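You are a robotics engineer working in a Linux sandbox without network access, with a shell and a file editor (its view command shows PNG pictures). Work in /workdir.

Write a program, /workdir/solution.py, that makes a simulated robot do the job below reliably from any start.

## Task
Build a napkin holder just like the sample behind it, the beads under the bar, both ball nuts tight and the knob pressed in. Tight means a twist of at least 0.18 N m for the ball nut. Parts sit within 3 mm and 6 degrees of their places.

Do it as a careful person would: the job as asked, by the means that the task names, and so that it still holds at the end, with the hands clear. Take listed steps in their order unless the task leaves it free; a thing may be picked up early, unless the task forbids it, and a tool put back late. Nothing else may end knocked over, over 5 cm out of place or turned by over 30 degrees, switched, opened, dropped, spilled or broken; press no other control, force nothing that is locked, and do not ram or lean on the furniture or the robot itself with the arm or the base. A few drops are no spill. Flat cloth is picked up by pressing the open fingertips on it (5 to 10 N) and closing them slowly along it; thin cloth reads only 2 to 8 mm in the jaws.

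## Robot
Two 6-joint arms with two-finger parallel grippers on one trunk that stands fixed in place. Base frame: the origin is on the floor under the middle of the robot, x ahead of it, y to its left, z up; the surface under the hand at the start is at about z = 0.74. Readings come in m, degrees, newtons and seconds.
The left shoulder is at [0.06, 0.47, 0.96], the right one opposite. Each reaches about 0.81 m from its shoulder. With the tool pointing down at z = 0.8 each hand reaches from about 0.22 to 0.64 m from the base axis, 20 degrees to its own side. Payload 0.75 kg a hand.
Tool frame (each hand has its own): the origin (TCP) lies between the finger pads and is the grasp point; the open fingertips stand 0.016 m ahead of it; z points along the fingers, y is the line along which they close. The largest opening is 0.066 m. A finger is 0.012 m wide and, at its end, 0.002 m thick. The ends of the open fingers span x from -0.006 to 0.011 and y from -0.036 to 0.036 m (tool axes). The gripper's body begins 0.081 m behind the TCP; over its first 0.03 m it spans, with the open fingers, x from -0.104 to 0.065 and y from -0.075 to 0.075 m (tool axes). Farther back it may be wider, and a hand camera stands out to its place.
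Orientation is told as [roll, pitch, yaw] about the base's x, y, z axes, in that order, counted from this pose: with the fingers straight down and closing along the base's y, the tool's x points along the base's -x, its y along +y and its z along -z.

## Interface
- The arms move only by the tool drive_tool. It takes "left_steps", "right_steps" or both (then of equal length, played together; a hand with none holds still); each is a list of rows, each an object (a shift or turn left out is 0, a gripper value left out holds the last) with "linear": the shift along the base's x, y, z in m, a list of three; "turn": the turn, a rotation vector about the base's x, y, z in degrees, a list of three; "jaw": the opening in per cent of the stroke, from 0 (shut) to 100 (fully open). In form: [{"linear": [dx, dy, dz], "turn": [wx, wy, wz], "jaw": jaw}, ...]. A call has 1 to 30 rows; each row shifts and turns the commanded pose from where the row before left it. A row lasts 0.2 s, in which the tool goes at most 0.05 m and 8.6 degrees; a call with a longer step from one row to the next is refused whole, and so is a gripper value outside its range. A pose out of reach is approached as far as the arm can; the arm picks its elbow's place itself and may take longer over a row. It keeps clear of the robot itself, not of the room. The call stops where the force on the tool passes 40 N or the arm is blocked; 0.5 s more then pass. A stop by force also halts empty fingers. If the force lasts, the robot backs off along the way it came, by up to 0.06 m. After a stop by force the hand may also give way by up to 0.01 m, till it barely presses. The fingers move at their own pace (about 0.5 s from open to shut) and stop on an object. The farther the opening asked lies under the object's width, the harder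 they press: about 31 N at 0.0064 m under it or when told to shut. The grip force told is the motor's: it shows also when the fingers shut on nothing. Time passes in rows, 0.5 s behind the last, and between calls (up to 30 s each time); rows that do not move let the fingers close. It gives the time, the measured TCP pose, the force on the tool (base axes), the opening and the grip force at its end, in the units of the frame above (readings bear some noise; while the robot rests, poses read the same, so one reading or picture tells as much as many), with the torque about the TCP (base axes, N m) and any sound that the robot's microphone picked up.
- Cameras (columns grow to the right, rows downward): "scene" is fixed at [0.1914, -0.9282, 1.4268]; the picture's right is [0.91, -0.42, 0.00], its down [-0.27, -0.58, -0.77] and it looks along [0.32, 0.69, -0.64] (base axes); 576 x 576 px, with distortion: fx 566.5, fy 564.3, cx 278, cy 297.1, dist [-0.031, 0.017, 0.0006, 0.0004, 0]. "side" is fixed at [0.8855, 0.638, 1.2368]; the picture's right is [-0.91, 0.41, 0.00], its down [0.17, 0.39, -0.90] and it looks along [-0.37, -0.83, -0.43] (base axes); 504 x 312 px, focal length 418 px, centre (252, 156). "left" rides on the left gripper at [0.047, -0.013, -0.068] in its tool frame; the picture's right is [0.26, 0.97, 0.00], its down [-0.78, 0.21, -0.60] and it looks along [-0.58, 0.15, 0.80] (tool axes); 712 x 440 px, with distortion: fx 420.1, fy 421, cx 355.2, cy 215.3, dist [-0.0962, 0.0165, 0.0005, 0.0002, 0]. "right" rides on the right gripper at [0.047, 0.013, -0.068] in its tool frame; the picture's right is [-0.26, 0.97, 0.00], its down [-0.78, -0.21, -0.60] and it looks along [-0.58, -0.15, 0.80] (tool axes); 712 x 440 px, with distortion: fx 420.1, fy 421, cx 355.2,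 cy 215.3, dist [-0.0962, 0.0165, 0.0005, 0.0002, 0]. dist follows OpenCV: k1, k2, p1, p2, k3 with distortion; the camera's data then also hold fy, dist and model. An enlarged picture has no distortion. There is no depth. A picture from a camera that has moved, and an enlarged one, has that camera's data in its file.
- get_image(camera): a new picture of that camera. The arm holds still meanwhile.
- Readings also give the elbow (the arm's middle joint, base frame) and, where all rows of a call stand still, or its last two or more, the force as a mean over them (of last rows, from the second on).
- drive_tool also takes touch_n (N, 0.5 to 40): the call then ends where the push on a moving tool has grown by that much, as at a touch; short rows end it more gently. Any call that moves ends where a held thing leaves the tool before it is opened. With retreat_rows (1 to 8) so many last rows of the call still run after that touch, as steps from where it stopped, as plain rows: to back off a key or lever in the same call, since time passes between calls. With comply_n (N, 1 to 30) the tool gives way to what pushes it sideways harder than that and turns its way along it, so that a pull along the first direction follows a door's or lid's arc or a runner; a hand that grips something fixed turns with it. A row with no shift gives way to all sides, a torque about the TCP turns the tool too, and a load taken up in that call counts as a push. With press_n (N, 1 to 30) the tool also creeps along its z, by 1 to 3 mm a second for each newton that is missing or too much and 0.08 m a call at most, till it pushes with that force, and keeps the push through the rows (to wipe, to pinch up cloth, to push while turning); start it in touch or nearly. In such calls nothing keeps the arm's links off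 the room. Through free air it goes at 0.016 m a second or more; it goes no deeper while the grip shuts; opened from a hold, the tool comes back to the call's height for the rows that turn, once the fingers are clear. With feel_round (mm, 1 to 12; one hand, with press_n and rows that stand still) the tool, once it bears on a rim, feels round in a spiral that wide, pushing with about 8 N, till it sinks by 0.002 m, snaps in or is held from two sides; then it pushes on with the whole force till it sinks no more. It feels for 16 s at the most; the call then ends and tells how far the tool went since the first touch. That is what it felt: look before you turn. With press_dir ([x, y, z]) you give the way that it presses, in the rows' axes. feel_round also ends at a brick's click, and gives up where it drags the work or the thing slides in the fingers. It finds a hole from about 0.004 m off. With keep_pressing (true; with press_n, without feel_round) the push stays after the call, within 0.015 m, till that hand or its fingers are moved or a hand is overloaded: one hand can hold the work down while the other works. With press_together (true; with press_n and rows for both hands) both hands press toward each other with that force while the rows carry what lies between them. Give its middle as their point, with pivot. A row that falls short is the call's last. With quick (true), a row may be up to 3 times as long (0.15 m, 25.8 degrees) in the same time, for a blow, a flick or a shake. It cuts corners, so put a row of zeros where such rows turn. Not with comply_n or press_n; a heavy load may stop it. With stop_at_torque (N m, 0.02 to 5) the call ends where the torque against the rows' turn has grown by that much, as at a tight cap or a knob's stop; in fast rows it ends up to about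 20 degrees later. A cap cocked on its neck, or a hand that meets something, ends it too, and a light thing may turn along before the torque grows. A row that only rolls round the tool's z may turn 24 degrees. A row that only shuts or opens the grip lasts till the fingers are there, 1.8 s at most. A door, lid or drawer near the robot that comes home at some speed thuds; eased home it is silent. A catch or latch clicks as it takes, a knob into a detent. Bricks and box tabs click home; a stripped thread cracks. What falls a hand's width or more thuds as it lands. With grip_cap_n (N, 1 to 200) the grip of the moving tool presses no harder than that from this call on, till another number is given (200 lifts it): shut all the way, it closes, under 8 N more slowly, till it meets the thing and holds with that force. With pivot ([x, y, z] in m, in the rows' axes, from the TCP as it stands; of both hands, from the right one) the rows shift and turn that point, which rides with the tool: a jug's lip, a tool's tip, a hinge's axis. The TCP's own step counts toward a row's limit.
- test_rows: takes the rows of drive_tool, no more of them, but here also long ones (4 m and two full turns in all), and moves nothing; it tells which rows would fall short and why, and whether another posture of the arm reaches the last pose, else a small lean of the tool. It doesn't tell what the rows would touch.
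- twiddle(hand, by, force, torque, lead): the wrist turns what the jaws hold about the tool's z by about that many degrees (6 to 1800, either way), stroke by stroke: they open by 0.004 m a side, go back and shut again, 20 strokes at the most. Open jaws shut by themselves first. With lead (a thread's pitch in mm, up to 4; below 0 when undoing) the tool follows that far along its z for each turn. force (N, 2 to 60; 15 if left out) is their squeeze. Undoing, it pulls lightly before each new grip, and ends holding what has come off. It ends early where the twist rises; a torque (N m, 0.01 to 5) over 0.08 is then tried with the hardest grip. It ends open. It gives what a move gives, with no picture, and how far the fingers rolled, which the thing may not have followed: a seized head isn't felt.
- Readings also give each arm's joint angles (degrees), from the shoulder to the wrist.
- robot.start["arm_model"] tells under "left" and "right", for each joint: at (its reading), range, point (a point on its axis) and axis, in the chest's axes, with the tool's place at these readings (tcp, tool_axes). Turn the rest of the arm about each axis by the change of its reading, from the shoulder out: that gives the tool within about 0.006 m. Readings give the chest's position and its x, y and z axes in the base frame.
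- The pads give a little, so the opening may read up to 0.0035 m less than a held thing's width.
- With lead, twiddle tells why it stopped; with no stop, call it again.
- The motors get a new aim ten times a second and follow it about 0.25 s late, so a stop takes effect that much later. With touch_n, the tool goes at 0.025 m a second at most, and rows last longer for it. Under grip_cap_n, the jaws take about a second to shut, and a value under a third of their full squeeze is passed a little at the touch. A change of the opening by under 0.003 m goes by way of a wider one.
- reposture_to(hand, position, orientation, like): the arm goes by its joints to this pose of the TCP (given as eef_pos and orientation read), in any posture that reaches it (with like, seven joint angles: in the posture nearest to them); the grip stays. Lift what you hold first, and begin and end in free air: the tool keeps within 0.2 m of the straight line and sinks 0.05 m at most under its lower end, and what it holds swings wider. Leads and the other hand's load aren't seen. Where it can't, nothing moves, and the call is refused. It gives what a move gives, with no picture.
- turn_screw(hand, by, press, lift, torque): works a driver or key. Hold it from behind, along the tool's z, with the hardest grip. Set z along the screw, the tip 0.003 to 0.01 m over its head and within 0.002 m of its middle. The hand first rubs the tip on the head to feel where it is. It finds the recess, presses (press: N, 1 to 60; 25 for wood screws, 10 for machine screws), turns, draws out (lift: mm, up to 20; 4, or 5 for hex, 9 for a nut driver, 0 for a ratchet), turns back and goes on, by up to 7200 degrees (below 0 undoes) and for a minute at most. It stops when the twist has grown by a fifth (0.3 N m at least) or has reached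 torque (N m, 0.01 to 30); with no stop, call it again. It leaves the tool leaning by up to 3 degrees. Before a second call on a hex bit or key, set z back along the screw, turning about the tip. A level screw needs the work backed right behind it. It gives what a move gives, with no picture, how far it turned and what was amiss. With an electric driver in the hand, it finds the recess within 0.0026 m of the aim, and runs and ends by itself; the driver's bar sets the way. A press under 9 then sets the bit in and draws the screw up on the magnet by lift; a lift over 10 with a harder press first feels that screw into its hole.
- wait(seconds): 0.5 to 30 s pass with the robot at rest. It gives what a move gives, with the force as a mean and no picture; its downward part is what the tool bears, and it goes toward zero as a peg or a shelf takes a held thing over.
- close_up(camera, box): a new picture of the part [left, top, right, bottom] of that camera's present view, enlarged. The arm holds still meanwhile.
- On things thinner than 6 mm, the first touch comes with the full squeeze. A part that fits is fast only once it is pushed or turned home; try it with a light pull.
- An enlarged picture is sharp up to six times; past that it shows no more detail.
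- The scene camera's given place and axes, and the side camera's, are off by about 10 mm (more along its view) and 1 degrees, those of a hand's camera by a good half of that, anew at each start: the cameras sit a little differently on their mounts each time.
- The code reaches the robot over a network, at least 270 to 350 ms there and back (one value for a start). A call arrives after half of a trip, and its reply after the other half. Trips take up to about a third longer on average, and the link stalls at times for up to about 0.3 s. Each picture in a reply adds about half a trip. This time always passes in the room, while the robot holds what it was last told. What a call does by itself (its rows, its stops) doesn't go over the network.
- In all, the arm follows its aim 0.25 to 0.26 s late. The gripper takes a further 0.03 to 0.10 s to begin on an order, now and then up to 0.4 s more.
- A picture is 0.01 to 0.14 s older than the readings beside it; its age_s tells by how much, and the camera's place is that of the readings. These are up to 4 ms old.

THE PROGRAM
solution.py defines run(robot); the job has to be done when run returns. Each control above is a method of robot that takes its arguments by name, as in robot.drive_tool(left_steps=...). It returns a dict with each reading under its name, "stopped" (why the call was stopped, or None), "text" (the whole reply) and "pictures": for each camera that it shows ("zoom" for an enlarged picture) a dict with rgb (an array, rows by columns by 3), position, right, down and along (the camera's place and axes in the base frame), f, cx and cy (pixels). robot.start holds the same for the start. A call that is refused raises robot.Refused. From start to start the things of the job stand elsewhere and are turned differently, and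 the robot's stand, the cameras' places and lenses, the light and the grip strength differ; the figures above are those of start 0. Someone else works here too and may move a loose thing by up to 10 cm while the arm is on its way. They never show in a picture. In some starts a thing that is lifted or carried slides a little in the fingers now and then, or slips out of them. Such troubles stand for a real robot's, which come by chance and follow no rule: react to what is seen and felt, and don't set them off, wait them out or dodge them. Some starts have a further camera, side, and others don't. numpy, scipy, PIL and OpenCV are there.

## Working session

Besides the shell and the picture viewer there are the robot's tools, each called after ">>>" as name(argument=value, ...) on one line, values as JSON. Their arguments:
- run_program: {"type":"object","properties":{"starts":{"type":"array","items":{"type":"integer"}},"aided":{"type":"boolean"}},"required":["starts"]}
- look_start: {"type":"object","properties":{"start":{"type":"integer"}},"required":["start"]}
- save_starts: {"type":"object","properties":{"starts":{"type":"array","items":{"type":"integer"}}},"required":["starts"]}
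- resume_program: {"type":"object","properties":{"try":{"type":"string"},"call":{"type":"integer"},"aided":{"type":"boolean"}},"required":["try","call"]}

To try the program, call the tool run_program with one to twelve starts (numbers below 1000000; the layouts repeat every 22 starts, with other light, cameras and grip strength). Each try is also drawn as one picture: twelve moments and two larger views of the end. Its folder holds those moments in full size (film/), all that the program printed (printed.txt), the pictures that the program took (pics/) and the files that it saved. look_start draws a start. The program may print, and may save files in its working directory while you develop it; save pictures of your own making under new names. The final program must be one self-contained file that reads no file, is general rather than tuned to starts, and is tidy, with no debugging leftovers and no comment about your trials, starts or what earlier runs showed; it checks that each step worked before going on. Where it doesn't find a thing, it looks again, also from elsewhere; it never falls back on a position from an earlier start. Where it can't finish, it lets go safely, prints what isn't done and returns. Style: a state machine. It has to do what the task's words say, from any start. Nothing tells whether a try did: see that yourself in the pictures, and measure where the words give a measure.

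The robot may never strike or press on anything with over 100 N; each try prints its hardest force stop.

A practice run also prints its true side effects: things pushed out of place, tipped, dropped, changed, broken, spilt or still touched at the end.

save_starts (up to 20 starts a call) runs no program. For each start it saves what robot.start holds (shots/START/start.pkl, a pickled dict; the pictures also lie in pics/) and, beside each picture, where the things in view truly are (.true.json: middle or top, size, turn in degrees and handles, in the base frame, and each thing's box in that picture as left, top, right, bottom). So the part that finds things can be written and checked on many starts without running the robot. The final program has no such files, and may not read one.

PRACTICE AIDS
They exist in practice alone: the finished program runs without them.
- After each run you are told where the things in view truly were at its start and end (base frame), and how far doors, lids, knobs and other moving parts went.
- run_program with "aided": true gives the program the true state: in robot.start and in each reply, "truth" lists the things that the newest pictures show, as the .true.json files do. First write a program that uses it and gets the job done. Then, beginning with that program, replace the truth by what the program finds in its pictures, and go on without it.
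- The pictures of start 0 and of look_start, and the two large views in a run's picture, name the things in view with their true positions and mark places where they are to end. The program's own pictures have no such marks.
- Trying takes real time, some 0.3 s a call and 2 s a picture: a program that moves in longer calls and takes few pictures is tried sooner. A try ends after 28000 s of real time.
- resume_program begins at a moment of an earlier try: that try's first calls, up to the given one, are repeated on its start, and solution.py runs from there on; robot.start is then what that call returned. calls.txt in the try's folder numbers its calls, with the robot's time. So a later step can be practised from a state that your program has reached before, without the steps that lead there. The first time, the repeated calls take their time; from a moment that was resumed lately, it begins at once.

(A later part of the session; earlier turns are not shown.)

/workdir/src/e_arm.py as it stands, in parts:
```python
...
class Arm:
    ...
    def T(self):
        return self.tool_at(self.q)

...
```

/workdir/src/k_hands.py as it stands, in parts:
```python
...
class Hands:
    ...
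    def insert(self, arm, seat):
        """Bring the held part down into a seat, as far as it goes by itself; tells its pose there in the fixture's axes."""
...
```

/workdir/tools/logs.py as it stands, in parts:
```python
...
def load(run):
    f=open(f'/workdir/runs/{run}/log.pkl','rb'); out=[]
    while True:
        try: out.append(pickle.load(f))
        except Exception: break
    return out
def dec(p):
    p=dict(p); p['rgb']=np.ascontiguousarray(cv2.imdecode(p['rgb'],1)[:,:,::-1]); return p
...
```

>>> run_program(starts=[2202,2207,2208,2209,2212,2217,2219,2201,2206,2211,2213,2216])

```text
start 2202: the program ran to its end; ended at 76 s after 40 calls; force stops 0; side effects: none; picture: runs/027_start2202/film.png
truly, at the start (base frame, m): holder base middle [0.468, -0.145, 0.796], turned 71.0 degrees; teal bead middle [0.371, 0.196, 0.762], turned -86.0 degrees; teal bead middle [0.392, 0.13, 0.762], turned -69.0 degrees; teal weight bar middle [0.635, -0.401, 0.762], turned 29.0 degrees; name plate middle [0.591, 0.126, 0.774], turned -86.0 degrees; dark spindle middle [0.515, 0.206, 0.786], turned -86.0 degrees; dark spindle middle [0.526, 0.038, 0.786], turned -86.0 degrees; dark spindle middle [0.449, 0.145, 0.786], turned -86.0 degrees; dark spindle middle [0.453, 0.089, 0.786], turned -86.0 degrees; pale spindle middle [0.519, 0.15, 0.786], turned -86.0 degrees; pale spindle middle [0.522, 0.094, 0.786], turned -86.0 degrees; pale spindle middle [0.446, 0.201, 0.786], turned -86.0 degrees; pale spindle middle [0.456, 0.033, 0.786], turned -86.0 degrees; top rail middle [0.375, -0.605, 0.746], turned -163.0 degrees; top rail middle [0.457, -0.404, 0.762], turned -89.0 degrees; brass collar middle [0.607, 0.008, 0.76], turned 141.0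 degrees
truly, at the end (base frame, m): holder base middle [0.468, -0.145, 0.796], turned 71.0 degrees; teal bead middle [0.371, 0.196, 0.762], turned -86.0 degrees; teal bead middle [0.392, 0.13, 0.762], turned -69.0 degrees; teal weight bar middle [0.635, -0.401, 0.762], turned 29.0 degrees; name plate middle [0.591, 0.126, 0.774], turned -86.0 degrees; dark spindle middle [0.515, 0.206, 0.786], turned -86.0 degrees; dark spindle middle [0.526, 0.038, 0.786], turned -86.0 degrees; dark spindle middle [0.449, 0.145, 0.786], turned -86.0 degrees; dark spindle middle [0.453, 0.089, 0.786], turned -86.0 degrees; pale spindle middle [0.519, 0.15, 0.786], turned -86.0 degrees; pale spindle middle [0.522, 0.094, 0.786], turned -86.0 degrees; pale spindle middle [0.446, 0.201, 0.786], turned -86.0 degrees; pale spindle middle [0.456, 0.033, 0.786], turned -86.0 degrees; top rail middle [0.375, -0.605, 0.746], turned -163.0 degrees; top rail middle [0.457, -0.404, 0.762], turned -89.0 degrees; brass collar middle [0.607, 0.008, 0.76], turned 141.0 degrees

start 2207: the program ran to its end; ended at 78 s after 40 calls; force stops 0; side effects: none; picture: runs/027_start2207/film.png
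truly, at the start (base frame, m): holder base middle [0.39, -0.135, 0.796], turned -156.0 degrees; teal bead middle [0.351, 0.183, 0.762], turned -76.0 degrees; teal bead middle [0.344, 0.148, 0.762], turned -87.0 degrees; teal weight bar middle [0.581, -0.421, 0.762], turned -98.0 degrees; name plate middle [0.561, 0.13, 0.774], turned -87.0 degrees; dark spindle middle [0.486, 0.211, 0.786], turned -87.0 degrees; dark spindle middle [0.495, 0.043, 0.786], turned -87.0 degrees; dark spindle middle [0.419, 0.151, 0.786], turned -87.0 degrees; dark spindle middle [0.422, 0.095, 0.786], turned -87.0 degrees; pale spindle middle [0.489, 0.155, 0.786], turned -87.0 degrees; pale spindle middle [0.492, 0.099, 0.786], turned -87.0 degrees; pale spindle middle [0.417, 0.207, 0.786], turned -87.0 degrees; pale spindle middle [0.425, 0.039, 0.786], turned -87.0 degrees; top rail middle [0.639, -0.497, 0.746], turned 80.0 degrees; top rail middle [0.413, -0.551, 0.746], turned -11.0 degrees; brass collar middle [0.305, 0.085, 0.76], turned 96.0 degrees
truly, at the end (base frame, m): holder base middle [0.39, -0.135, 0.796], turned -156.0 degrees; teal bead middle [0.351, 0.183, 0.762], turned -76.0 degrees; teal bead middle [0.344, 0.148, 0.762], turned -87.0 degrees; teal weight bar middle [0.581, -0.421, 0.762], turned -98.0 degrees; name plate middle [0.561, 0.13, 0.774], turned -87.0 degrees; dark spindle middle [0.486, 0.211, 0.786], turned -87.0 degrees; dark spindle middle [0.495, 0.043, 0.786], turned -87.0 degrees; dark spindle middle [0.419, 0.151, 0.786], turned -87.0 degrees; dark spindle middle [0.422, 0.095, 0.786], turned -87.0 degrees; pale spindle middle [0.489, 0.155, 0.786], turned -87.0 degrees; pale spindle middle [0.492, 0.099, 0.786], turned -87.0 degrees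; pale spindle middle [0.417, 0.207, 0.786], turned -87.0 degrees; pale spindle middle [0.425, 0.039, 0.786], turned -87.0 degrees; top rail middle [0.639, -0.497, 0.746], turned 80.0 degrees; top rail middle [0.413, -0.551, 0.746], turned -11.0 degrees; brass collar middle [0.305, 0.085, 0.76], turned 96.0 degrees

start 2208: the program ran to its end; ended at 74 s after 40 calls; force stops 0; side effects: none; picture: runs/027_start2208/film.png
truly, at the start (base frame, m): holder base middle [0.554, 0.019, 0.796], turned -89.0 degrees; teal bead middle [0.429, 0.346, 0.762], turned -86.0 degrees; teal bead middle [0.439, 0.275, 0.762], turned 15.0 degrees; teal weight bar middle [0.637, -0.253, 0.762], turned -78.0 degrees; name plate middle [0.65, 0.277, 0.774], turned -86.0 degrees; dark spindle middle [0.574, 0.356, 0.786], turned -86.0 degrees; dark spindle middle [0.586, 0.189, 0.786], turned -86.0 degrees; dark spindle middle [0.508, 0.295, 0.786], turned -86.0 degrees; dark spindle middle [0.512, 0.239, 0.786], turned -86.0 degrees; pale spindle middle [0.578, 0.3, 0.786], turned -86.0 degrees; pale spindle middle [0.582, 0.244, 0.786], turned -86.0 degrees; pale spindle middle [0.504, 0.351, 0.786], turned -86.0 degrees; pale spindle middle [0.516, 0.184, 0.786], turned -86.0 degrees; top rail middle [0.711, -0.242, 0.746], turned 88.0 degrees; top rail middle [0.54, -0.275, 0.762], turned 7.0 degrees; brass collar middle [0.699, 0.371, 0.744], turned 21.0 degrees
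truly, at the end (base frame, m): holder base middle [0.554, 0.019, 0.796], turned -89.0 degrees; teal bead middle [0.429, 0.346, 0.762], turned -86.0 degrees; teal bead middle [0.439, 0.275, 0.762], turned 15.0 degrees; teal weight bar middle [0.637, -0.253, 0.762], turned -78.0 degrees; name plate middle [0.65, 0.277, 0.774], turned -86.0 degrees; dark spindle middle [0.574, 0.356, 0.786], turned -86.0 degrees; dark spindle middle [0.586, 0.189, 0.786], turned -86.0 degrees; dark spindle middle [0.508, 0.295, 0.786], turned -86.0 degrees; dark spindle middle [0.512, 0.239, 0.786], turned -86.0 degrees; pale spindle middle [0.578, 0.3, 0.786], turned -86.0 degrees; pale spindle middle [0.582, 0.244, 0.786], turned -86.0 degrees; pale spindle middle [0.504, 0.351, 0.786], turned -86.0 degrees; pale spindle middle [0.516, 0.184, 0.786], turned -86.0 degrees; top rail middle [0.711, -0.242, 0.746], turned 88.0 degrees; top rail middle [0.54, -0.275, 0.762], turned 7.0 degrees; brass collar middle [0.699, 0.371, 0.744], turned 21.0 degrees

start 2209: the program ran to its end; ended at 71 s after 37 calls; force stops 0; side effects: none; picture: runs/027_start2209/film.png
truly, at the start (base frame, m): holder base middle [0.545, -0.062, 0.796], turned 175.0 degrees; teal bead middle [0.37, 0.256, 0.762], turned -92.0 degrees; teal bead middle [0.368, 0.2, 0.762], turned -92.0 degrees; teal weight bar middle [0.618, -0.401, 0.762], turned 100.0 degrees; name plate middle [0.581, 0.163, 0.774], turned -92.0 degrees; dark spindle middle [0.515, 0.25, 0.786], turned -92.0 degrees; dark spindle middle [0.508, 0.082, 0.786], turned -92.0 degrees; dark spindle middle [0.443, 0.197, 0.786], turned -92.0 degrees; dark spindle middle [0.44, 0.141, 0.786], turned -92.0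 degrees; pale spindle middle [0.513, 0.194, 0.786], turned -92.0 degrees; pale spindle middle [0.51, 0.138, 0.786], turned -92.0 degrees; pale spindle middle [0.445, 0.253, 0.786], turned -92.0 degrees; pale spindle middle [0.438, 0.085, 0.786], turned -92.0 degrees; top rail middle [0.538, -0.513, 0.762], turned 109.0 degrees; top rail middle [0.541, -0.25, 0.758], turned -87.0 degrees; brass collar middle [0.331, 0.002, 0.744], turned 162.0 degrees
truly, at the end (base frame, m): holder base middle [0.545, -0.062, 0.796], turned 175.0 degrees; teal bead middle [0.37, 0.256, 0.762], turned -92.0 degrees; teal bead middle [0.368, 0.2, 0.762], turned -92.0 degrees; teal weight bar middle [0.618, -0.401, 0.762], turned 100.0 degrees; name plate middle [0.581, 0.163, 0.774], turned -92.0 degrees; dark spindle middle [0.515, 0.25, 0.786], turned -92.0 degrees; dark spindle middle [0.508, 0.082, 0.786], turned -92.0 degrees; dark spindle middle [0.443, 0.197, 0.786], turned -92.0 degrees; dark spindle middle [0.44, 0.141, 0.786], turned -92.0 degrees; pale spindle middle [0.513, 0.194, 0.786], turned -92.0 degrees; pale spindle middle [0.51, 0.138, 0.786], turned -92.0 degrees; pale spindle middle [0.445, 0.253, 0.786], turned -92.0 degrees; pale spindle middle [0.438, 0.085, 0.786], turned -92.0 degrees; top rail middle [0.538, -0.513, 0.762], turned 109.0 degrees; top rail middle [0.541, -0.25, 0.758], turned -87.0 degrees; brass collar middle [0.331, 0.002, 0.744], turned 162.0 degrees

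start 2212: the program ran to its end; ended at 485 s after 289 calls; force stops 0; side effects: none; picture: runs/027_start2212/film.png
truly, at the start (base frame, m): holder base middle [0.459, -0.047, 0.796], turned 80.0 degrees; teal bead middle [0.47, 0.294, 0.762], turned -92.0 degrees; teal bead middle [0.469, 0.238, 0.762], turned -92.0 degrees; teal weight bar middle [0.709, -0.337, 0.76], turned -9.0 degrees; name plate middle [0.683, 0.203, 0.774], turned -92.0 degrees; dark spindle middle [0.615, 0.289, 0.786], turned -92.0 degrees; dark spindle middle [0.61, 0.121, 0.786], turned -92.0 degrees; dark spindle middle [0.544, 0.236, 0.786], turned -92.0 degrees; dark spindle middle [0.542, 0.18, 0.786], turned -92.0 degrees; pale spindle middle [0.613, 0.233, 0.786], turned -92.0 degrees; pale spindle middle [0.612, 0.177, 0.786], turned -92.0 degrees; pale spindle middle [0.545, 0.292, 0.786], turned -92.0 degrees; pale spindle middle [0.54, 0.124, 0.786], turned -92.0 degrees; top rail middle [0.562, -0.468, 0.761], turned 91.0 degrees; top rail middle [0.498, -0.395, 0.762], turned 79.0 degrees; brass collar middle [0.599, 0.358, 0.744], turned -73.0 degrees
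truly, at the end (base frame, m): holder base middle [0.459, -0.047, 0.796], turned 80.0 degrees; teal bead middle [0.47, 0.294, 0.762], turned -92.0 degrees; teal bead middle [0.469, 0.238, 0.762], turned -92.0 degrees; teal weight bar middle [0.709, -0.337, 0.76], turned -9.0 degrees; name plate middle [0.683, 0.203, 0.774], turned -92.0 degrees; dark spindle middle [0.615, 0.289, 0.786], turned -92.0 degrees; dark spindle middle [0.61, 0.121, 0.786], turned -92.0 degrees; dark spindle middle [0.544, 0.236, 0.786], turned -92.0 degrees; dark spindle middle [0.542, 0.18, 0.786], turned -92.0 degrees; pale spindle middle [0.613, 0.233, 0.786], turned -92.0 degrees; pale spindle middle [0.612, 0.177, 0.786], turned -92.0 degrees; pale spindle middle [0.545, 0.292, 0.786], turned -92.0 degrees; pale spindle middle [0.54, 0.124, 0.786], turned -92.0 degrees; top rail middle [0.562, -0.468, 0.761], turned 91.0 degrees; top rail middle [0.498, -0.395, 0.762], turned 79.0 degrees; brass collar middle [0.599, 0.358, 0.744], turned -73.0 degrees
the sample's spindles cannot be made out
the sample's spindles cannot be made out
the sample's spindles cannot be made out
the sample's spindles cannot be made out
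the sample's spindles cannot be made out
the sample's spindles cannot be made out
the sample's spindles cannot be made out

start 2217: the program ran to its end; ended at 66 s after 35 calls; force stops 0; side effects: none; picture: runs/027_start2217/film.png
truly, at the start (base frame, m): holder base middle [0.47, -0.078, 0.796], turned 8.0 degrees; teal bead middle [0.324, 0.224, 0.762], turned 121.0 degrees; teal bead middle [0.338, 0.182, 0.762], turned -87.0 degrees; teal weight bar middle [0.57, -0.409, 0.762], turned 101.0 degrees; name plate middle [0.554, 0.164, 0.774], turned -87.0 degrees; dark spindle middle [0.48, 0.245, 0.786], turned -87.0 degrees; dark spindle middle [0.488, 0.077, 0.786], turned -87.0 degrees; dark spindle middle [0.413, 0.186, 0.786], turned -87.0 degrees; dark spindle middle [0.415, 0.13, 0.786], turned -87.0 degrees; pale spindle middle [0.483, 0.189, 0.786], turned -87.0 degrees; pale spindle middle [0.485, 0.133, 0.786], turned -87.0 degrees; pale spindle middle [0.41, 0.242, 0.786], turned -87.0 degrees; pale spindle middle [0.418, 0.074, 0.786], turned -87.0 degrees; top rail middle [0.332, -0.222, 0.746], turned 163.0 degrees; top rail middle [0.427, -0.376, 0.762], turned 168.0 degrees; brass collar middle [0.278, 0.055, 0.744], turned -157.0 degrees
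truly, at the end (base frame, m): holder base middle [0.47, -0.078, 0.796], turned 8.0 degrees; teal bead middle [0.324, 0.224, 0.762], turned 121.0 degrees; teal bead middle [0.338, 0.182, 0.762], turned -87.0 degrees; teal weight bar middle [0.57, -0.409, 0.762], turned 101.0 degrees; name plate middle [0.554, 0.164, 0.774], turned -87.0 degrees; dark spindle middle [0.48, 0.245, 0.786], turned -87.0 degrees; dark spindle middle [0.488, 0.077, 0.786], turned -87.0 degrees; dark spindle middle [0.413, 0.186, 0.786], turned -87.0 degrees; dark spindle middle [0.415, 0.13, 0.786], turned -87.0 degrees; pale spindle middle [0.483, 0.189, 0.786], turned -87.0 degrees; pale spindle middle [0.485, 0.133, 0.786], turned -87.0 degrees; pale spindle middle [0.41, 0.242, 0.786], turned -87.0 degrees; pale spindle middle [0.418, 0.074, 0.786], turned -87.0 degrees; top rail middle [0.332, -0.222, 0.746], turned 163.0 degrees; top rail middle [0.427, -0.376, 0.762], turned 168.0 degrees; brass collar middle [0.278, 0.055, 0.744], turned -157.0 degrees

start 2219: the program ran to its end; ended at 62 s after 36 calls; force stops 0; side effects: none; picture: runs/027_start2219/film.png
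truly, at the start (base frame, m): holder base middle [0.525, -0.186, 0.796], turned 61.0 degrees; teal bead middle [0.378, 0.182, 0.762], turned -90.0 degrees; teal bead middle [0.388, 0.115, 0.762], turned -87.0 degrees; teal weight bar middle [0.571, -0.451, 0.762], turned -88.0 degrees; name plate middle [0.593, 0.099, 0.774], turned -90.0 degrees; dark spindle middle [0.523, 0.183, 0.786], turned -90.0 degrees; dark spindle middle [0.524, 0.015, 0.786], turned -90.0 degrees; dark spindle middle [0.453, 0.127, 0.786], turned -90.0 degrees; dark spindle middle [0.454, 0.071, 0.786], turned -90.0 degrees; pale spindle middle [0.523, 0.127, 0.786], turned -90.0 degrees; pale spindle middle [0.524, 0.071, 0.786], turned -90.0 degrees; pale spindle middle [0.453, 0.183, 0.786], turned -90.0 degrees; pale spindle middle [0.454, 0.015, 0.786], turned -90.0 degrees; top rail middle [0.487, -0.531, 0.762], turned -85.0 degrees; top rail middle [0.441, -0.456, 0.762], turned -88.0 degrees; brass collar middle [0.308, 0.016, 0.744], turned -74.0 degrees
truly, at the end (base frame, m): holder base middle [0.525, -0.186, 0.796], turned 61.0 degrees; teal bead middle [0.378, 0.182, 0.762], turned -90.0 degrees; teal bead middle [0.388, 0.115, 0.762], turned -87.0 degrees; teal weight bar middle [0.571, -0.451, 0.762], turned -88.0 degrees; name plate middle [0.593, 0.099, 0.774], turned -90.0 degrees; dark spindle middle [0.523, 0.183, 0.786], turned -90.0 degrees; dark spindle middle [0.524, 0.015, 0.786], turned -90.0 degrees; dark spindle middle [0.453, 0.127, 0.786], turned -90.0 degrees; dark spindle middle [0.454, 0.071, 0.786], turned -90.0 degrees; pale spindle middle [0.523, 0.127, 0.786], turned -90.0 degrees; pale spindle middle [0.524, 0.071, 0.786], turned -90.0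 degrees; pale spindle middle [0.453, 0.183, 0.786], turned -90.0 degrees; pale spindle middle [0.454, 0.015, 0.786], turned -90.0 degrees; top rail middle [0.487, -0.531, 0.762], turned -85.0 degrees; top rail middle [0.441, -0.456, 0.762], turned -88.0 degrees; brass collar middle [0.308, 0.016, 0.744], turned -74.0 degrees

start 2201: the program ran to its end; ended at 83 s after 45 calls; force stops 0; side effects: none; picture: runs/027_start2201/film.png
truly, at the start (base frame, m): holder base middle [0.372, -0.15, 0.796], turned -72.0 degrees; teal bead middle [0.295, 0.243, 0.762], turned -144.0 degrees; teal bead middle [0.278, 0.209, 0.762], turned -94.0 degrees; teal weight bar middle [0.515, -0.44, 0.762], turned -94.0 degrees; name plate middle [0.49, 0.167, 0.774], turned -94.0 degrees; dark spindle middle [0.426, 0.255, 0.786], turned -94.0 degrees; dark spindle middle [0.415, 0.088, 0.786], turned -94.0 degrees; dark spindle middle [0.353, 0.204, 0.786], turned -94.0 degrees; dark spindle middle [0.349, 0.148, 0.786], turned -94.0 degrees; pale spindle middle [0.422, 0.199, 0.786], turned -94.0 degrees; pale spindle middle [0.419, 0.143, 0.786], turned -94.0 degrees; pale spindle middle [0.356, 0.26, 0.786], turned -94.0 degrees; pale spindle middle [0.345, 0.092, 0.786], turned -94.0 degrees; top rail middle [0.6, -0.4, 0.746], turned -89.0 degrees; top rail middle [0.379, -0.448, 0.762], turned 81.0 degrees; brass collar middle [0.475, 0.28, 0.76], turned -176.0 degrees
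truly, at the end (base frame, m): holder base middle [0.372, -0.15, 0.796], turned -72.0 degrees; teal bead middle [0.295, 0.243, 0.762], turned -144.0 degrees; teal bead middle [0.278, 0.209, 0.762], turned -94.0 degrees; teal weight bar middle [0.515, -0.44, 0.762], turned -94.0 degrees; name plate middle [0.49, 0.167, 0.774], turned -94.0 degrees; dark spindle middle [0.426, 0.255, 0.786], turned -94.0 degrees; dark spindle middle [0.415, 0.088, 0.786], turned -94.0 degrees; dark spindle middle [0.353, 0.204, 0.786], turned -94.0 degrees; dark spindle middle [0.349, 0.148, 0.786], turned -94.0 degrees; pale spindle middle [0.422, 0.199, 0.786], turned -94.0 degrees; pale spindle middle [0.419, 0.143, 0.786], turned -94.0 degrees; pale spindle middle [0.356, 0.26, 0.786], turned -94.0 degrees; pale spindle middle [0.345, 0.092, 0.786], turned -94.0 degrees; top rail middle [0.6, -0.4, 0.746], turned -89.0 degrees; top rail middle [0.379, -0.448, 0.762], turned 81.0 degrees; brass collar middle [0.475, 0.28, 0.76], turned -176.0 degrees

start 2206: the program ran to its end; ended at 75 s after 40 calls; force stops 0; side effects: none; picture: runs/027_start2206/film.png
truly, at the start (base frame, m): holder base middle [0.406, -0.067, 0.796], turned 84.0 degrees; teal bead middle [0.288, 0.305, 0.762], turned -123.0 degrees; teal bead middle [0.306, 0.263, 0.762], turned -90.0 degrees; teal weight bar middle [0.476, -0.314, 0.762], turned -89.0 degrees; name plate middle [0.521, 0.234, 0.774], turned -90.0 degrees; dark spindle middle [0.451, 0.318, 0.786], turned -90.0 degrees; dark spindle middle [0.451, 0.15, 0.786], turned -90.0 degrees; dark spindle middle [0.381, 0.263, 0.786], turned -90.0 degrees; dark spindle middle [0.381, 0.207, 0.786], turned -90.0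 degrees; pale spindle middle [0.451, 0.262, 0.786], turned -90.0 degrees; pale spindle middle [0.451, 0.206, 0.786], turned -90.0 degrees; pale spindle middle [0.381, 0.319, 0.786], turned -90.0 degrees; pale spindle middle [0.381, 0.151, 0.786], turned -90.0 degrees; top rail middle [0.561, -0.343, 0.755], turned -55.0 degrees; top rail middle [0.349, -0.385, 0.762], turned 74.0 degrees; brass collar middle [0.29, -0.006, 0.744], turned -122.0 degrees
truly, at the end (base frame, m): holder base middle [0.406, -0.067, 0.796], turned 84.0 degrees; teal bead middle [0.288, 0.305, 0.762], turned -123.0 degrees; teal bead middle [0.306, 0.263, 0.762], turned -90.0 degrees; teal weight bar middle [0.476, -0.314, 0.762], turned -89.0 degrees; name plate middle [0.521, 0.234, 0.774], turned -90.0 degrees; dark spindle middle [0.451, 0.318, 0.786], turned -90.0 degrees; dark spindle middle [0.451, 0.15, 0.786], turned -90.0 degrees; dark spindle middle [0.381, 0.263, 0.786], turned -90.0 degrees; dark spindle middle [0.381, 0.207, 0.786], turned -90.0 degrees; pale spindle middle [0.451, 0.262, 0.786], turned -90.0 degrees; pale spindle middle [0.451, 0.206, 0.786], turned -90.0 degrees; pale spindle middle [0.381, 0.319, 0.786], turned -90.0 degrees; pale spindle middle [0.381, 0.151, 0.786], turned -90.0 degrees; top rail middle [0.561, -0.343, 0.755], turned -55.0 degrees; top rail middle [0.349, -0.385, 0.762], turned 74.0 degrees; brass collar middle [0.29, -0.006, 0.744], turned -122.0 degrees

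start 2211: the program ran to its end; ended at 72 s after 38 calls; force stops 0; side effects: none; picture: runs/027_start2211/film.png
truly, at the start (base frame, m): holder base middle [0.541, -0.062, 0.796], turned -173.0 degrees; teal bead middle [0.369, 0.289, 0.762], turned -89.0 degrees; teal bead middle [0.38, 0.243, 0.762], turned -40.0 degrees; teal weight bar middle [0.641, -0.41, 0.761], turned 160.0 degrees; name plate middle [0.585, 0.208, 0.774], turned -89.0 degrees; dark spindle middle [0.513, 0.291, 0.786], turned -89.0 degrees; dark spindle middle [0.516, 0.123, 0.786], turned -89.0 degrees; dark spindle middle [0.444, 0.234, 0.786], turned -89.0 degrees; dark spindle middle [0.445, 0.178, 0.786], turned -89.0 degrees; pale spindle middle [0.514, 0.235, 0.786], turned -89.0 degrees; pale spindle middle [0.515, 0.179, 0.786], turned -89.0 degrees; pale spindle middle [0.443, 0.29, 0.786], turned -89.0 degrees; pale spindle middle [0.446, 0.122, 0.786], turned -89.0 degrees; top rail middle [0.531, -0.335, 0.762], turned 81.0 degrees; top rail middle [0.37, -0.031, 0.746], turned 74.0 degrees; brass collar middle [0.357, 0.115, 0.76], turned 86.0 degrees
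truly, at the end (base frame, m): holder base middle [0.541, -0.062, 0.796], turned -173.0 degrees; teal bead middle [0.369, 0.289, 0.762], turned -89.0 degrees; teal bead middle [0.38, 0.243, 0.762], turned -40.0 degrees; teal weight bar middle [0.641, -0.41, 0.761], turned 160.0 degrees; name plate middle [0.585, 0.208, 0.774], turned -89.0 degrees; dark spindle middle [0.513, 0.291, 0.786], turned -89.0 degrees; dark spindle middle [0.516, 0.123, 0.786], turned -89.0 degrees; dark spindle middle [0.444, 0.234, 0.786], turned -89.0 degrees; dark spindle middle [0.445, 0.178, 0.786], turned -89.0 degrees; pale spindle middle [0.514, 0.235, 0.786], turned -89.0 degrees; pale spindle middle [0.515, 0.179, 0.786], turned -89.0 degrees; pale spindle middle [0.443, 0.29, 0.786], turned -89.0 degrees; pale spindle middle [0.446, 0.122, 0.786], turned -89.0 degrees; top rail middle [0.531, -0.335, 0.762], turned 81.0 degrees; top rail middle [0.37, -0.031, 0.746], turned 74.0 degrees; brass collar middle [0.357, 0.115, 0.76], turned 86.0 degrees

start 2213: the program ran to its end; ended at 72 s after 40 calls; force stops 0; side effects: none; picture: runs/027_start2213/film.png
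truly, at the start (base frame, m): holder base middle [0.556, -0.032, 0.796], turned -174.0 degrees; teal bead middle [0.414, 0.318, 0.762], turned 101.0 degrees; teal bead middle [0.405, 0.247, 0.762], turned -95.0 degrees; teal weight bar middle [0.639, -0.322, 0.762], turned -32.0 degrees; name plate middle [0.617, 0.201, 0.774], turned -95.0 degrees; dark spindle middle [0.554, 0.29, 0.786], turned -95.0 degrees; dark spindle middle [0.54, 0.123, 0.786], turned -95.0 degrees; dark spindle middle [0.48, 0.24, 0.786], turned -95.0 degrees; dark spindle middle [0.475, 0.185, 0.786], turned -95.0 degrees; pale spindle middle [0.55, 0.235, 0.786], turned -95.0 degrees; pale spindle middle [0.545, 0.179, 0.786], turned -95.0 degrees; pale spindle middle [0.484, 0.296, 0.786], turned -95.0 degrees; pale spindle middle [0.47, 0.129, 0.786], turned -95.0 degrees; top rail middle [0.473, -0.241, 0.762], turned 91.0 degrees; top rail middle [0.431, -0.463, 0.762], turned -8.0 degrees; brass collar middle [0.325, 0.123, 0.744], turned 19.0 degrees
truly, at the end (base frame, m): holder base middle [0.556, -0.032, 0.796], turned -174.0 degrees; teal bead middle [0.414, 0.318, 0.762], turned 101.0 degrees; teal bead middle [0.405, 0.247, 0.762], turned -95.0 degrees; teal weight bar middle [0.639, -0.322, 0.762], turned -32.0 degrees; name plate middle [0.617, 0.201, 0.774], turned -95.0 degrees; dark spindle middle [0.554, 0.29, 0.786], turned -95.0 degrees; dark spindle middle [0.54, 0.123, 0.786], turned -95.0 degrees; dark spindle middle [0.48, 0.24, 0.786], turned -95.0 degrees; dark spindle middle [0.475, 0.185, 0.786], turned -95.0 degrees; pale spindle middle [0.55, 0.235, 0.786], turned -95.0 degrees; pale spindle middle [0.545, 0.179, 0.786], turned -95.0 degrees; pale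 spindle middle [0.484, 0.296, 0.786], turned -95.0 degrees; pale spindle middle [0.47, 0.129, 0.786], turned -95.0 degrees; top rail middle [0.473, -0.241, 0.762], turned 91.0 degrees; top rail middle [0.431, -0.463, 0.762], turned -8.0 degrees; brass collar middle [0.325, 0.123, 0.744], turned 19.0 degrees

start 2216: the program ran to its end; ended at 70 s after 38 calls; force stops 0; side effects: none; picture: runs/027_start2216/film.png
truly, at the start (base frame, m): holder base middle [0.467, -0.163, 0.796], turned -77.0 degrees; teal bead middle [0.335, 0.235, 0.762], turned -88.0 degrees; teal bead middle [0.338, 0.179, 0.762], turned -88.0 degrees; teal weight bar middle [0.526, -0.413, 0.762], turned -88.0 degrees; name plate middle [0.554, 0.159, 0.774], turned -88.0 degrees; dark spindle middle [0.48, 0.24, 0.786], turned -88.0 degrees; dark spindle middle [0.487, 0.072, 0.786], turned -88.0 degrees; dark spindle middle [0.413, 0.182, 0.786], turned -88.0 degrees; dark spindle middle [0.415, 0.126, 0.786], turned -88.0 degrees; pale spindle middle [0.482, 0.184, 0.786], turned -88.0 degrees; pale spindle middle [0.485, 0.128, 0.786], turned -88.0 degrees; pale spindle middle [0.41, 0.238, 0.786], turned -88.0 degrees; pale spindle middle [0.417, 0.07, 0.786], turned -88.0 degrees; top rail middle [0.593, -0.372, 0.751], turned 94.0 degrees; top rail middle [0.319, -0.592, 0.746], turned -144.0 degrees; brass collar middle [0.398, 0.004, 0.744], turned 174.0 degrees
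truly, at the end (base frame, m): holder base middle [0.467, -0.163, 0.796], turned -77.0 degrees; teal bead middle [0.335, 0.235, 0.762], turned -88.0 degrees; teal bead middle [0.338, 0.179, 0.762], turned -88.0 degrees; teal weight bar middle [0.526, -0.413, 0.762], turned -88.0 degrees; name plate middle [0.554, 0.159, 0.774], turned -88.0 degrees; dark spindle middle [0.48, 0.24, 0.786], turned -88.0 degrees; dark spindle middle [0.487, 0.072, 0.786], turned -88.0 degrees; dark spindle middle [0.413, 0.182, 0.786], turned -88.0 degrees; dark spindle middle [0.415, 0.126, 0.786], turned -88.0 degrees; pale spindle middle [0.482, 0.184, 0.786], turned -88.0 degrees; pale spindle middle [0.485, 0.128, 0.786], turned -88.0 degrees; pale spindle middle [0.41, 0.238, 0.786], turned -88.0 degrees; pale spindle middle [0.417, 0.07, 0.786], turned -88.0 degrees; top rail middle [0.593, -0.372, 0.751], turned 94.0 degrees; top rail middle [0.319, -0.592, 0.746], turned -144.0 degrees; brass collar middle [0.398, 0.004, 0.744], turned 174.0 degrees
```

```bash
cd /workdir; for d in runs/027_*; do echo "== $d"; grep -E "sample|PATTERN|MISSING|TROUBLE" $d/out.txt | cut -c1-190 | head -12; done
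```

```text
== runs/027_start2201
[20] STATE read_sample t=50 cpu=5
[23] sample 0.81/1526 [ 2.05 -0.43 -4.76 -0.88 -0.37 -0.16] [nan nan nan nan nan nan nan nan]
[23] PATTERN [0 0 0 0 0 0 0 0] [nan nan nan nan nan nan nan nan]
[25] sample 0.84/1558 [ 0.99  1.05  0.66 -0.03 -0.11 -0.05] [1.68 2.87 2.   0.95 1.27  nan  nan  nan]
[25] PATTERN [0 1 1 0 0 1 1 0] [-0.23  0.96  0.09 -0.96 -0.65  0.96  0.09 -0.96]
[27] sample 0.88/1728 [ 0.46  0.28  0.17 -0.11  0.11 -0.08] [1.2  2.66 2.36 1.58 1.22 2.57 2.11 1.05]
[27] PATTERN [0 1 1 0 0 1 1 0] [-0.44  0.88  0.3  -0.62 -0.64  0.72  0.26 -0.81]
[45] MISSING []
== runs/027_start2202
[20] STATE read_sample t=49 cpu=5
[23] sample 0.87/1741 [ 0.51 -0.6  -3.85 -0.26  0.08 -0.01] [1.18 2.57 2.34 1.54 1.49 2.86 2.53 2.33]
[23] PATTERN [0 1 1 0 0 1 1 0] [-0.84  0.54  0.32 -0.48 -0.53  0.84  0.51  0.31]
[25] sample 0.80/1343 [ 0.52  0.39  0.89 -0.01  0.16  0.04] [1.4   nan  nan  nan 1.17 2.49 1.85 1.03]
[25] PATTERN [0 1 1 0 0 1 1 0] [-0.6   0.54  0.32 -0.48 -0.56  0.79  0.3  -0.21]
[40] MISSING ['rail']
== runs/027_start2206
[20] STATE read_sample t=50 cpu=5
[23] sample 0.86/1486 [-0.37  1.39 -4.52  0.16  0.6   0.05] [1.67 2.34  nan  nan  nan  nan  nan  nan]
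[23] PATTERN [0 0 0 0 0 0 0 0] [nan nan nan nan nan nan nan nan]
[25] sample 0.87/1488 [-0.47  1.37  1.71  0.15  0.05  0.05] [1.39 2.67 2.3  1.37 0.76 2.55 2.5  1.39]
[25] PATTERN [0 1 1 0 0 1 1 0] [-0.32  0.96  0.58 -0.35 -0.96  0.83  0.78 -0.33]
[40] MISSING []
== runs/027_start2207
[20] STATE read_sample t=50 cpu=6
[23] sample 0.84/1611 [ 1.63  0.97 -2.89  0.18  0.23  0.02] [1.17  nan  nan  nan 1.2   nan  nan  nan]
[23] PATTERN [0 0 0 0 0 0 0 0] [nan nan nan nan nan nan nan nan]
[25] sample 0.85/1451 [-0.02  0.93  0.73 -0.1   0.06  0.05] [1.99  nan  nan  nan 1.46 2.85 2.14 1.54]
[25] PATTERN [0 1 1 0 0 1 1 0] [-0.16  0.7  -0.01 -0.62 -0.7   0.7  -0.01 -0.62]
[27] sample 0.84/1420 [ 0.07  0.5   0.92 -0.04  0.12  0.06] [1.61  nan  nan  nan 1.45 2.77 2.26 1.33]
[27] PATTERN [0 1 1 0 0 1 1 0] [-0.3   0.71  0.1  -0.67 -0.65  0.71  0.1  -0.67]
[40] MISSING []
== runs/027_start2208
[20] STATE read_sample t=49 cpu=7
[23] sample 0.87/2000 [ 1.56 -0.01 -2.93 -0.01  0.13  0.03] [2.17 3.28 2.91 0.87 1.87 3.34 2.48 1.43]
[23] PATTERN [0 1 1 0 0 1 1 0] [ 0.07  1.17  0.8  -1.24 -0.23  1.24  0.38 -0.68]
[25] sample 0.81/1420 [-3.3   2.04  3.39  0.25  0.24  0.2 ] [1.61 3.07 2.74 2.13 1.21 3.14 2.46 2.02]
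[25] PATTERN [0 1 1 0 0 1 1 0] [-0.25  1.03  0.68 -0.64 -0.6   1.1   0.33 -0.41]
[40] MISSING []
== runs/027_start2209
[20] STATE read_sample t=47 cpu=5
[23] sample 0.83/1586 [-0.18  1.13 -1.94  0.24  0.4   0.01] [1.44 1.78  nan  nan  nan  nan  nan  nan]
[23] PATTERN [0 0 0 0 0 0 0 0] [nan nan nan nan nan nan nan nan]
[25] sample 0.80/1308 [-0.58 -1.06  1.83 -0.05  0.12  0.09] [1.42  nan  nan  nan 1.59 2.76 2.21 1.64]
[25] PATTERN [0 1 1 0 0 1 1 0] [-0.67  0.67  0.12 -0.45 -0.5   0.67  0.12 -0.45]
[37] MISSING []
== runs/027_start2211
[20] STATE read_sample t=47 cpu=6
[23] sample 0.89/1715 [ 0.93  1.27 -2.27  0.19  0.2   0.04] [1.54  nan  nan  nan 1.76 2.64 2.37  nan]
[23] PATTERN [0 1 0 0 0 1 0 0] [-0.55  0.55  0.28   nan -0.33  0.55  0.28   nan]
[25] sample 0.79/1491 [ 0.7   0.35  1.24 -0.04 -0.03 -0.06] [1.66 3.02 2.8  2.34 1.76 3.14 2.8  1.81]
[25] PATTERN [0 1 1 0 0 1 1 0] [-0.65  0.62  0.4  -0.06 -0.48  0.65  0.34 -0.59]
[38] MISSING []
== runs/027_start2212
[20] STATE read_sample t=50 cpu=5
[23] sample 0.85/1729 [ 1.1   0.05 -3.65 -0.04  0.07 -0.03] [1.15  nan  nan  nan 1.29 2.92 2.18 1.92]
[23] PATTERN [0 1 1 0 0 1 1 0] [-0.89  0.89  0.15 -0.12 -0.74  0.89  0.15 -0.12]
[23] TROUBLE the sample's spindles cannot be made out
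[56] STATE read_sample t=110 cpu=10
[59] sample 0.85/1731 [ 1.09 -0.48 -3.87 -0.04  0.12  0.06] [1.34  nan  nan  nan 1.28 2.84 2.13 2.06]
[59] PATTERN [0 1 1 0 0 1 1 0] [-0.72  0.78  0.07 -0.   -0.78  0.78  0.07 -0.  ]
[59] TROUBLE the sample's spindles cannot be made out
[92] STATE read_sample t=170 cpu=15
[95] sample 0.85/1732 [ 1.09 -0.5  -3.96 -0.04  0.14  0.07] [1.06  nan  nan  nan 1.41 2.81 2.2  1.94]
[95] PATTERN [0 1 1 0 0 1 1 0] [-0.88  0.88  0.27  0.01 -0.52  0.88  0.27  0.01]
[95] TROUBLE the sample's spindles cannot be made out
== runs/027_start2213
[20] STATE read_sample t=46 cpu=5
[23] sample 0.87/1691 [ 1.3   1.   -1.79  0.32  0.11  0.05] [nan nan nan nan nan nan nan nan]
[23] PATTERN [0 0 0 0 0 0 0 0] [nan nan nan nan nan nan nan nan]
[25] sample 0.85/1325 [-2.13  2.13  2.58  0.21  0.26 -0.02] [0.99 2.86 2.51 1.19 0.78 2.71 2.38 1.49]
[25] PATTERN [0 1 1 0 0 1 1 0] [-0.83  1.04  0.69 -0.63 -1.04  0.89  0.56 -0.33]
[40] MISSING ['collar']
== runs/027_start2216
[20] STATE read_sample t=46 cpu=5
[23] sample 0.82/1412 [-0.17  2.15 -7.27  0.43  0.99  0.07] [nan nan nan nan nan nan nan nan]
[23] PATTERN [0 0 0 0 0 0 0 0] [nan nan nan nan nan nan nan nan]
[25] sample 0.85/1539 [1.55 0.43 0.13 0.08 0.04 0.  ] [1.11  nan  nan  nan 1.11 2.16 2.01 0.54]
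[25] PATTERN [0 1 1 0 0 1 1 0] [-0.24  0.81  0.65 -0.81 -0.24  0.81  0.65 -0.81]
[38] MISSING []
== runs/027_start2217
[20] STATE read_sample t=51 cpu=6
[23] sample 0.86/2178 [ 0.49 -3.64 -4.74  0.02 -0.1   0.14] [1.58 2.56 2.2  1.64 0.93 2.23 2.18 1.57]
[23] PATTERN [0 1 1 0 0 1 1 0] [-0.16  0.82  0.46 -0.11 -0.82  0.49  0.44 -0.17]
[35] MISSING ['bar', 'rail', 'ball nut', 'ball nut', 'knob']
== runs/027_start2219
[20] STATE read_sample t=48 cpu=5
[23] sample 0.86/1860 [ 1.22  1.5  -3.28  0.18  0.23  0.06] [1.48 2.8  2.04 1.42  nan  nan  nan  nan]
[23] PATTERN [0 1 1 0 0 1 1 0] [-0.63  0.69 -0.07 -0.69 -0.63  0.69 -0.07 -0.69]
[36] MISSING []
```

```bash
cd /workdir; sed -n 1,60p runs/027_start2212/out.txt | cut -c1-170 | tail -32; grep -n "def paleness" -A14 src/*.py; cat tools/t_sm.py; cat tools/logs.py
```

```text
[23] STATE recover t=57 cpu=5
[23] STATE survey t=57 cpu=5
[24] mount left 0.982 321
[25] mount right 0.932 324
[39] STATE calibrate t=57 cpu=9
[39] go right [ 0.47 -0.34  1.  ] room 200 1 1
[41] look right base 0.98/149/0 tray 0.86/150/3
[41] go right [ 0.35 -0.12  1.02] room 211 1 1
[43] look right base 0.96/512/1 rack 0.74/230/1 tray 0.97/89/1
[43] go right [ 0.45 -0.11  0.98] room 117 1 1
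[45] look right base 0.96/475/1 rack 0.94/163/1
[45] go right [ 0.36 -0.03  0.97] room 118 1 1
[47] look right base 0.96/522/1 rack 0.97/94/0 tray 0.88/89/0
[47] go right [ 0.26 -0.57  1.05] room 134 1 1
[48] go left [0.49 0.22 0.99] room 201 1 1
[50] look left base 0.99/125/0 rack 0.73/275/0
[50] go left [0.35 0.04 1.01] room 206 1 1
[52] look left base 0.92/482/1 rack 0.64/160/1 tray 0.91/151/0
[52] go left [0.45 0.06 0.96] room 94 1 1
[54] look left base 0.93/494/0 tray 0.88/181/1
[54] go left [ 0.32 -0.05  0.94] room 91 1 1
[56] look left base 0.91/521/1 rack 0.94/106/0
[56] STATE read_sample t=110 cpu=10
[56] go left [0.26 0.57 1.05] room 146 1 1
[59] sample 0.85/1731 [ 1.09 -0.48 -3.87 -0.04  0.12  0.06] [1.34  nan  nan  nan 1.28 2.84 2.13 2.06]
[59] PATTERN [0 1 1 0 0 1 1 0] [-0.72  0.78  0.07 -0.   -0.78  0.78  0.07 -0.  ]
[59] TROUBLE the sample's spindles cannot be made out
[59] STATE recover t=117 cpu=11
[59] STATE survey t=117 cpu=11
[60] mount left 0.983 320
[61] mount right 0.928 323
[75] STATE calibrate t=117 cpu=14
src/h_finding.py:48:def paleness(view, pixels):
src/h_finding.py-49-    """How light and yellow the view is at these pixels, which tells pale wood from dark."""
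src/h_finding.py-50-    u, v = np.round(pixels).astype(int).T
src/h_finding.py-51-    light, _, yellow = np.median(view.hues()[v, u], 0)
src/h_finding.py-52-    return light + 8 * yellow
src/h_finding.py-53-
src/h_finding.py-54-
src/h_finding.py-55-def spot_fixture(views, fixture, members, corners, taken):
src/h_finding.py-56-    """The best fit of a fixture between two corners that lies on none of the fixtures taken, or None."""
src/h_finding.py-57-    coarse = overhead(views, corners[0] - mm(150, 150, 0), corners[1] + mm(150, 150, 0), 0.003)
src/h_finding.py-58-    if fixture.tint is TEAL:
src/h_finding.py-59-        gate = share(coarse, TEAL, 25) > 0.02
src/h_finding.py-60-    else:
src/h_finding.py-61-        gate = share(coarse, fixture.tint, 35) > 0.35
src/h_finding.py-62-    for other in taken:
from lib import *
import glob,pickle,types

mode=sys.argv[1]
for run in sys.argv[2:]:
    snaps=sorted(glob.glob('/workdir/runs/%s/snap_*_choose.pkl'%run))
    if not snaps: continue
    last=int(snaps[0].split('snap_')[1][:4]); S=pickle.load(open(snaps[0],'rb'))
    b=Belief(); b.mean,b.covariance,b.slots=S['belief']; w=World(b); w.lay_out([DARK_SPINDLE,PALE_SPINDLE,PALE_SPINDLE,DARK_SPINDLE]*2)
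    E=Eyes.__new__(Eyes); E.world,E.belief,E.refuted=w,b,[]
    n=0; hand=[]; scene=[]; cur=None
    for name,kw,r in load(run):
        if name not in('note','refused','start'):
            n+=1; cur=None
            if n>last: break
            if r.get('pictures'):
                cur=View(dec(list(r['pictures'].values())[0]))
                if kw['camera']=='scene':
                    if name=='get_image': scene=[]
                    cur.T=nudged(S['scene'],b['scene'])@inv(S['scene'])@cur.T; scene.append(cur)
        elif name=='note' and kw=='view' and cur:
            rack=dict(r[4])['base']; cur.T=w.base.T@inv(rack)@r[1]
            cur.blind=cur.covered(finger_solids(r[3]),w.base.T@inv(rack)@r[2]); hand.append(cur)
    print(run, w.sample.T[:3,3])
    if mode=='s':
        for v in hand:
            if v.shows(v.project(w.sample.T[:3,3])).all(): E.sample_woods(v)
    elif mode=='p':
        t=time.process_time(); E.find_parts(scene,w.parts,0.07); print('scene',time.process_time()-t,[p.kind.name for p in w.missing])
        for v in hand[4:5]+hand:
            if w.missing:
                t=time.process_time(); E.find_parts([v],w.missing,0.2,around(v.on_level(v.centre-(0,84),TRAY_Z)[0],0.18)); print('hand',time.process_time()-t,[p.kind.name for p in w.missing])
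if mode=='v':
    ims=[]
    for vs,c in ((scene,around(vec(.36,-.3),.18)),([hand[4]],around(w.rack.T[:3,3],.18)),([hand[1]],around(w.base.T[:3,3]-vec(.06,.04,0),.18))):
        f=overhead(vs,*c,0.001); im=f.rgb[:,:,::-1].copy(); m=im.copy()//2
        m[f.tinted(PALE)]=(0,255,255); m[f.tinted(TEAL)]=(255,255,0); m[f.tinted(BRASS)]=(0,0,255); m[f.blind]=0
        ims+=[cv2.resize(np.vstack([im,m]),(480,960))]
    cv2.imwrite('/workdir/view/out.png',np.hstack(ims))
import pickle,cv2,numpy as np
def load(run):
    f=open(f'/workdir/runs/{run}/log.pkl','rb'); out=[]
    while True:
        try: out.append(pickle.load(f))
        except Exception: break
    return out
def dec(p):
    p=dict(p); p['rgb']=np.ascontiguousarray(cv2.imdecode(p['rgb'],1)[:,:,::-1]); return p
def pics(run):
    last=None; out=[]
    for name,kw,r in load(run):
        if name in('note','refused'): continue
        if 'time' in r: last=r
        for c,p in r['pictures'].items():
            out.append((kw.get('camera',c),dec(p),last))
    return out
```

```bash
cd /workdir/tools; cat > /tmp/sm2.py <<'EOF'
import sys; sys.path.insert(0,'/workdir/tools')
from lib import *
ims=[]
for run in ['027_start2212','027_start2202','027_start2208','027_start2213']:
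    n=0
    for name,kw,r in load(run):
        if name in('note','refused','start'): continue
        n+=1
        if n==23:
            p=dec(list(r['pictures'].values())[0]); im=p['rgb'][:,:,::-1]; print(im.shape); ims.append(cv2.resize(im,(480,480)))
            break
cv2.imwrite('/workdir/view/out.png',np.vstack([np.hstack(ims[:2]),np.hstack(ims[2:])]))
for name,kw,r in load('027_start2212'):
    if name=='note' and kw=='view':
        print([(n,T[:3,3]) for n,T in r[4]]); break
EOF
python3 /tmp/sm2.py; grep -n "def hues" -A12 ../src/b_vision.py
```

```text
(576, 576, 3)
(576, 576, 3)
(576, 576, 3)
(576, 576, 3)
[('base', array([ 0.46, -0.06,  0.76])), ('rack', array([0.57, 0.2 , 0.76])), ('tray', array([ 0.55, -0.35,  0.76])), ('sample', array([ 0.87, -0.11,  0.78]))]
209:    def hues(self):
210-        """For each pixel the logarithms of its brightness over the picture's, of red over green and of green over blue."""
211-        if self._hues is None:
212-            red, green, blue = np.log(self.smooth + 4).transpose(2, 0, 1)
213-            light = (red + green + blue) / 3
214-            self._hues = np.dstack([light - np.median(light[::5, ::5][~self.blind[::5, ::5]]), red - green, green - blue])
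215-        return self._hues
216-
217-    def tinted(self, tint):
218-        """Which pixels have hues between one of the tint's pairs of lower and upper bounds."""
219-        if tint not in self._maps:
220-            self._maps[tint] = np.any([cv2.inRange(self.hues(), *bounds) for bounds in zip(tint[::2], tint[1::2])], 0) & ~self.blind
221-        return self._maps[tint]
```

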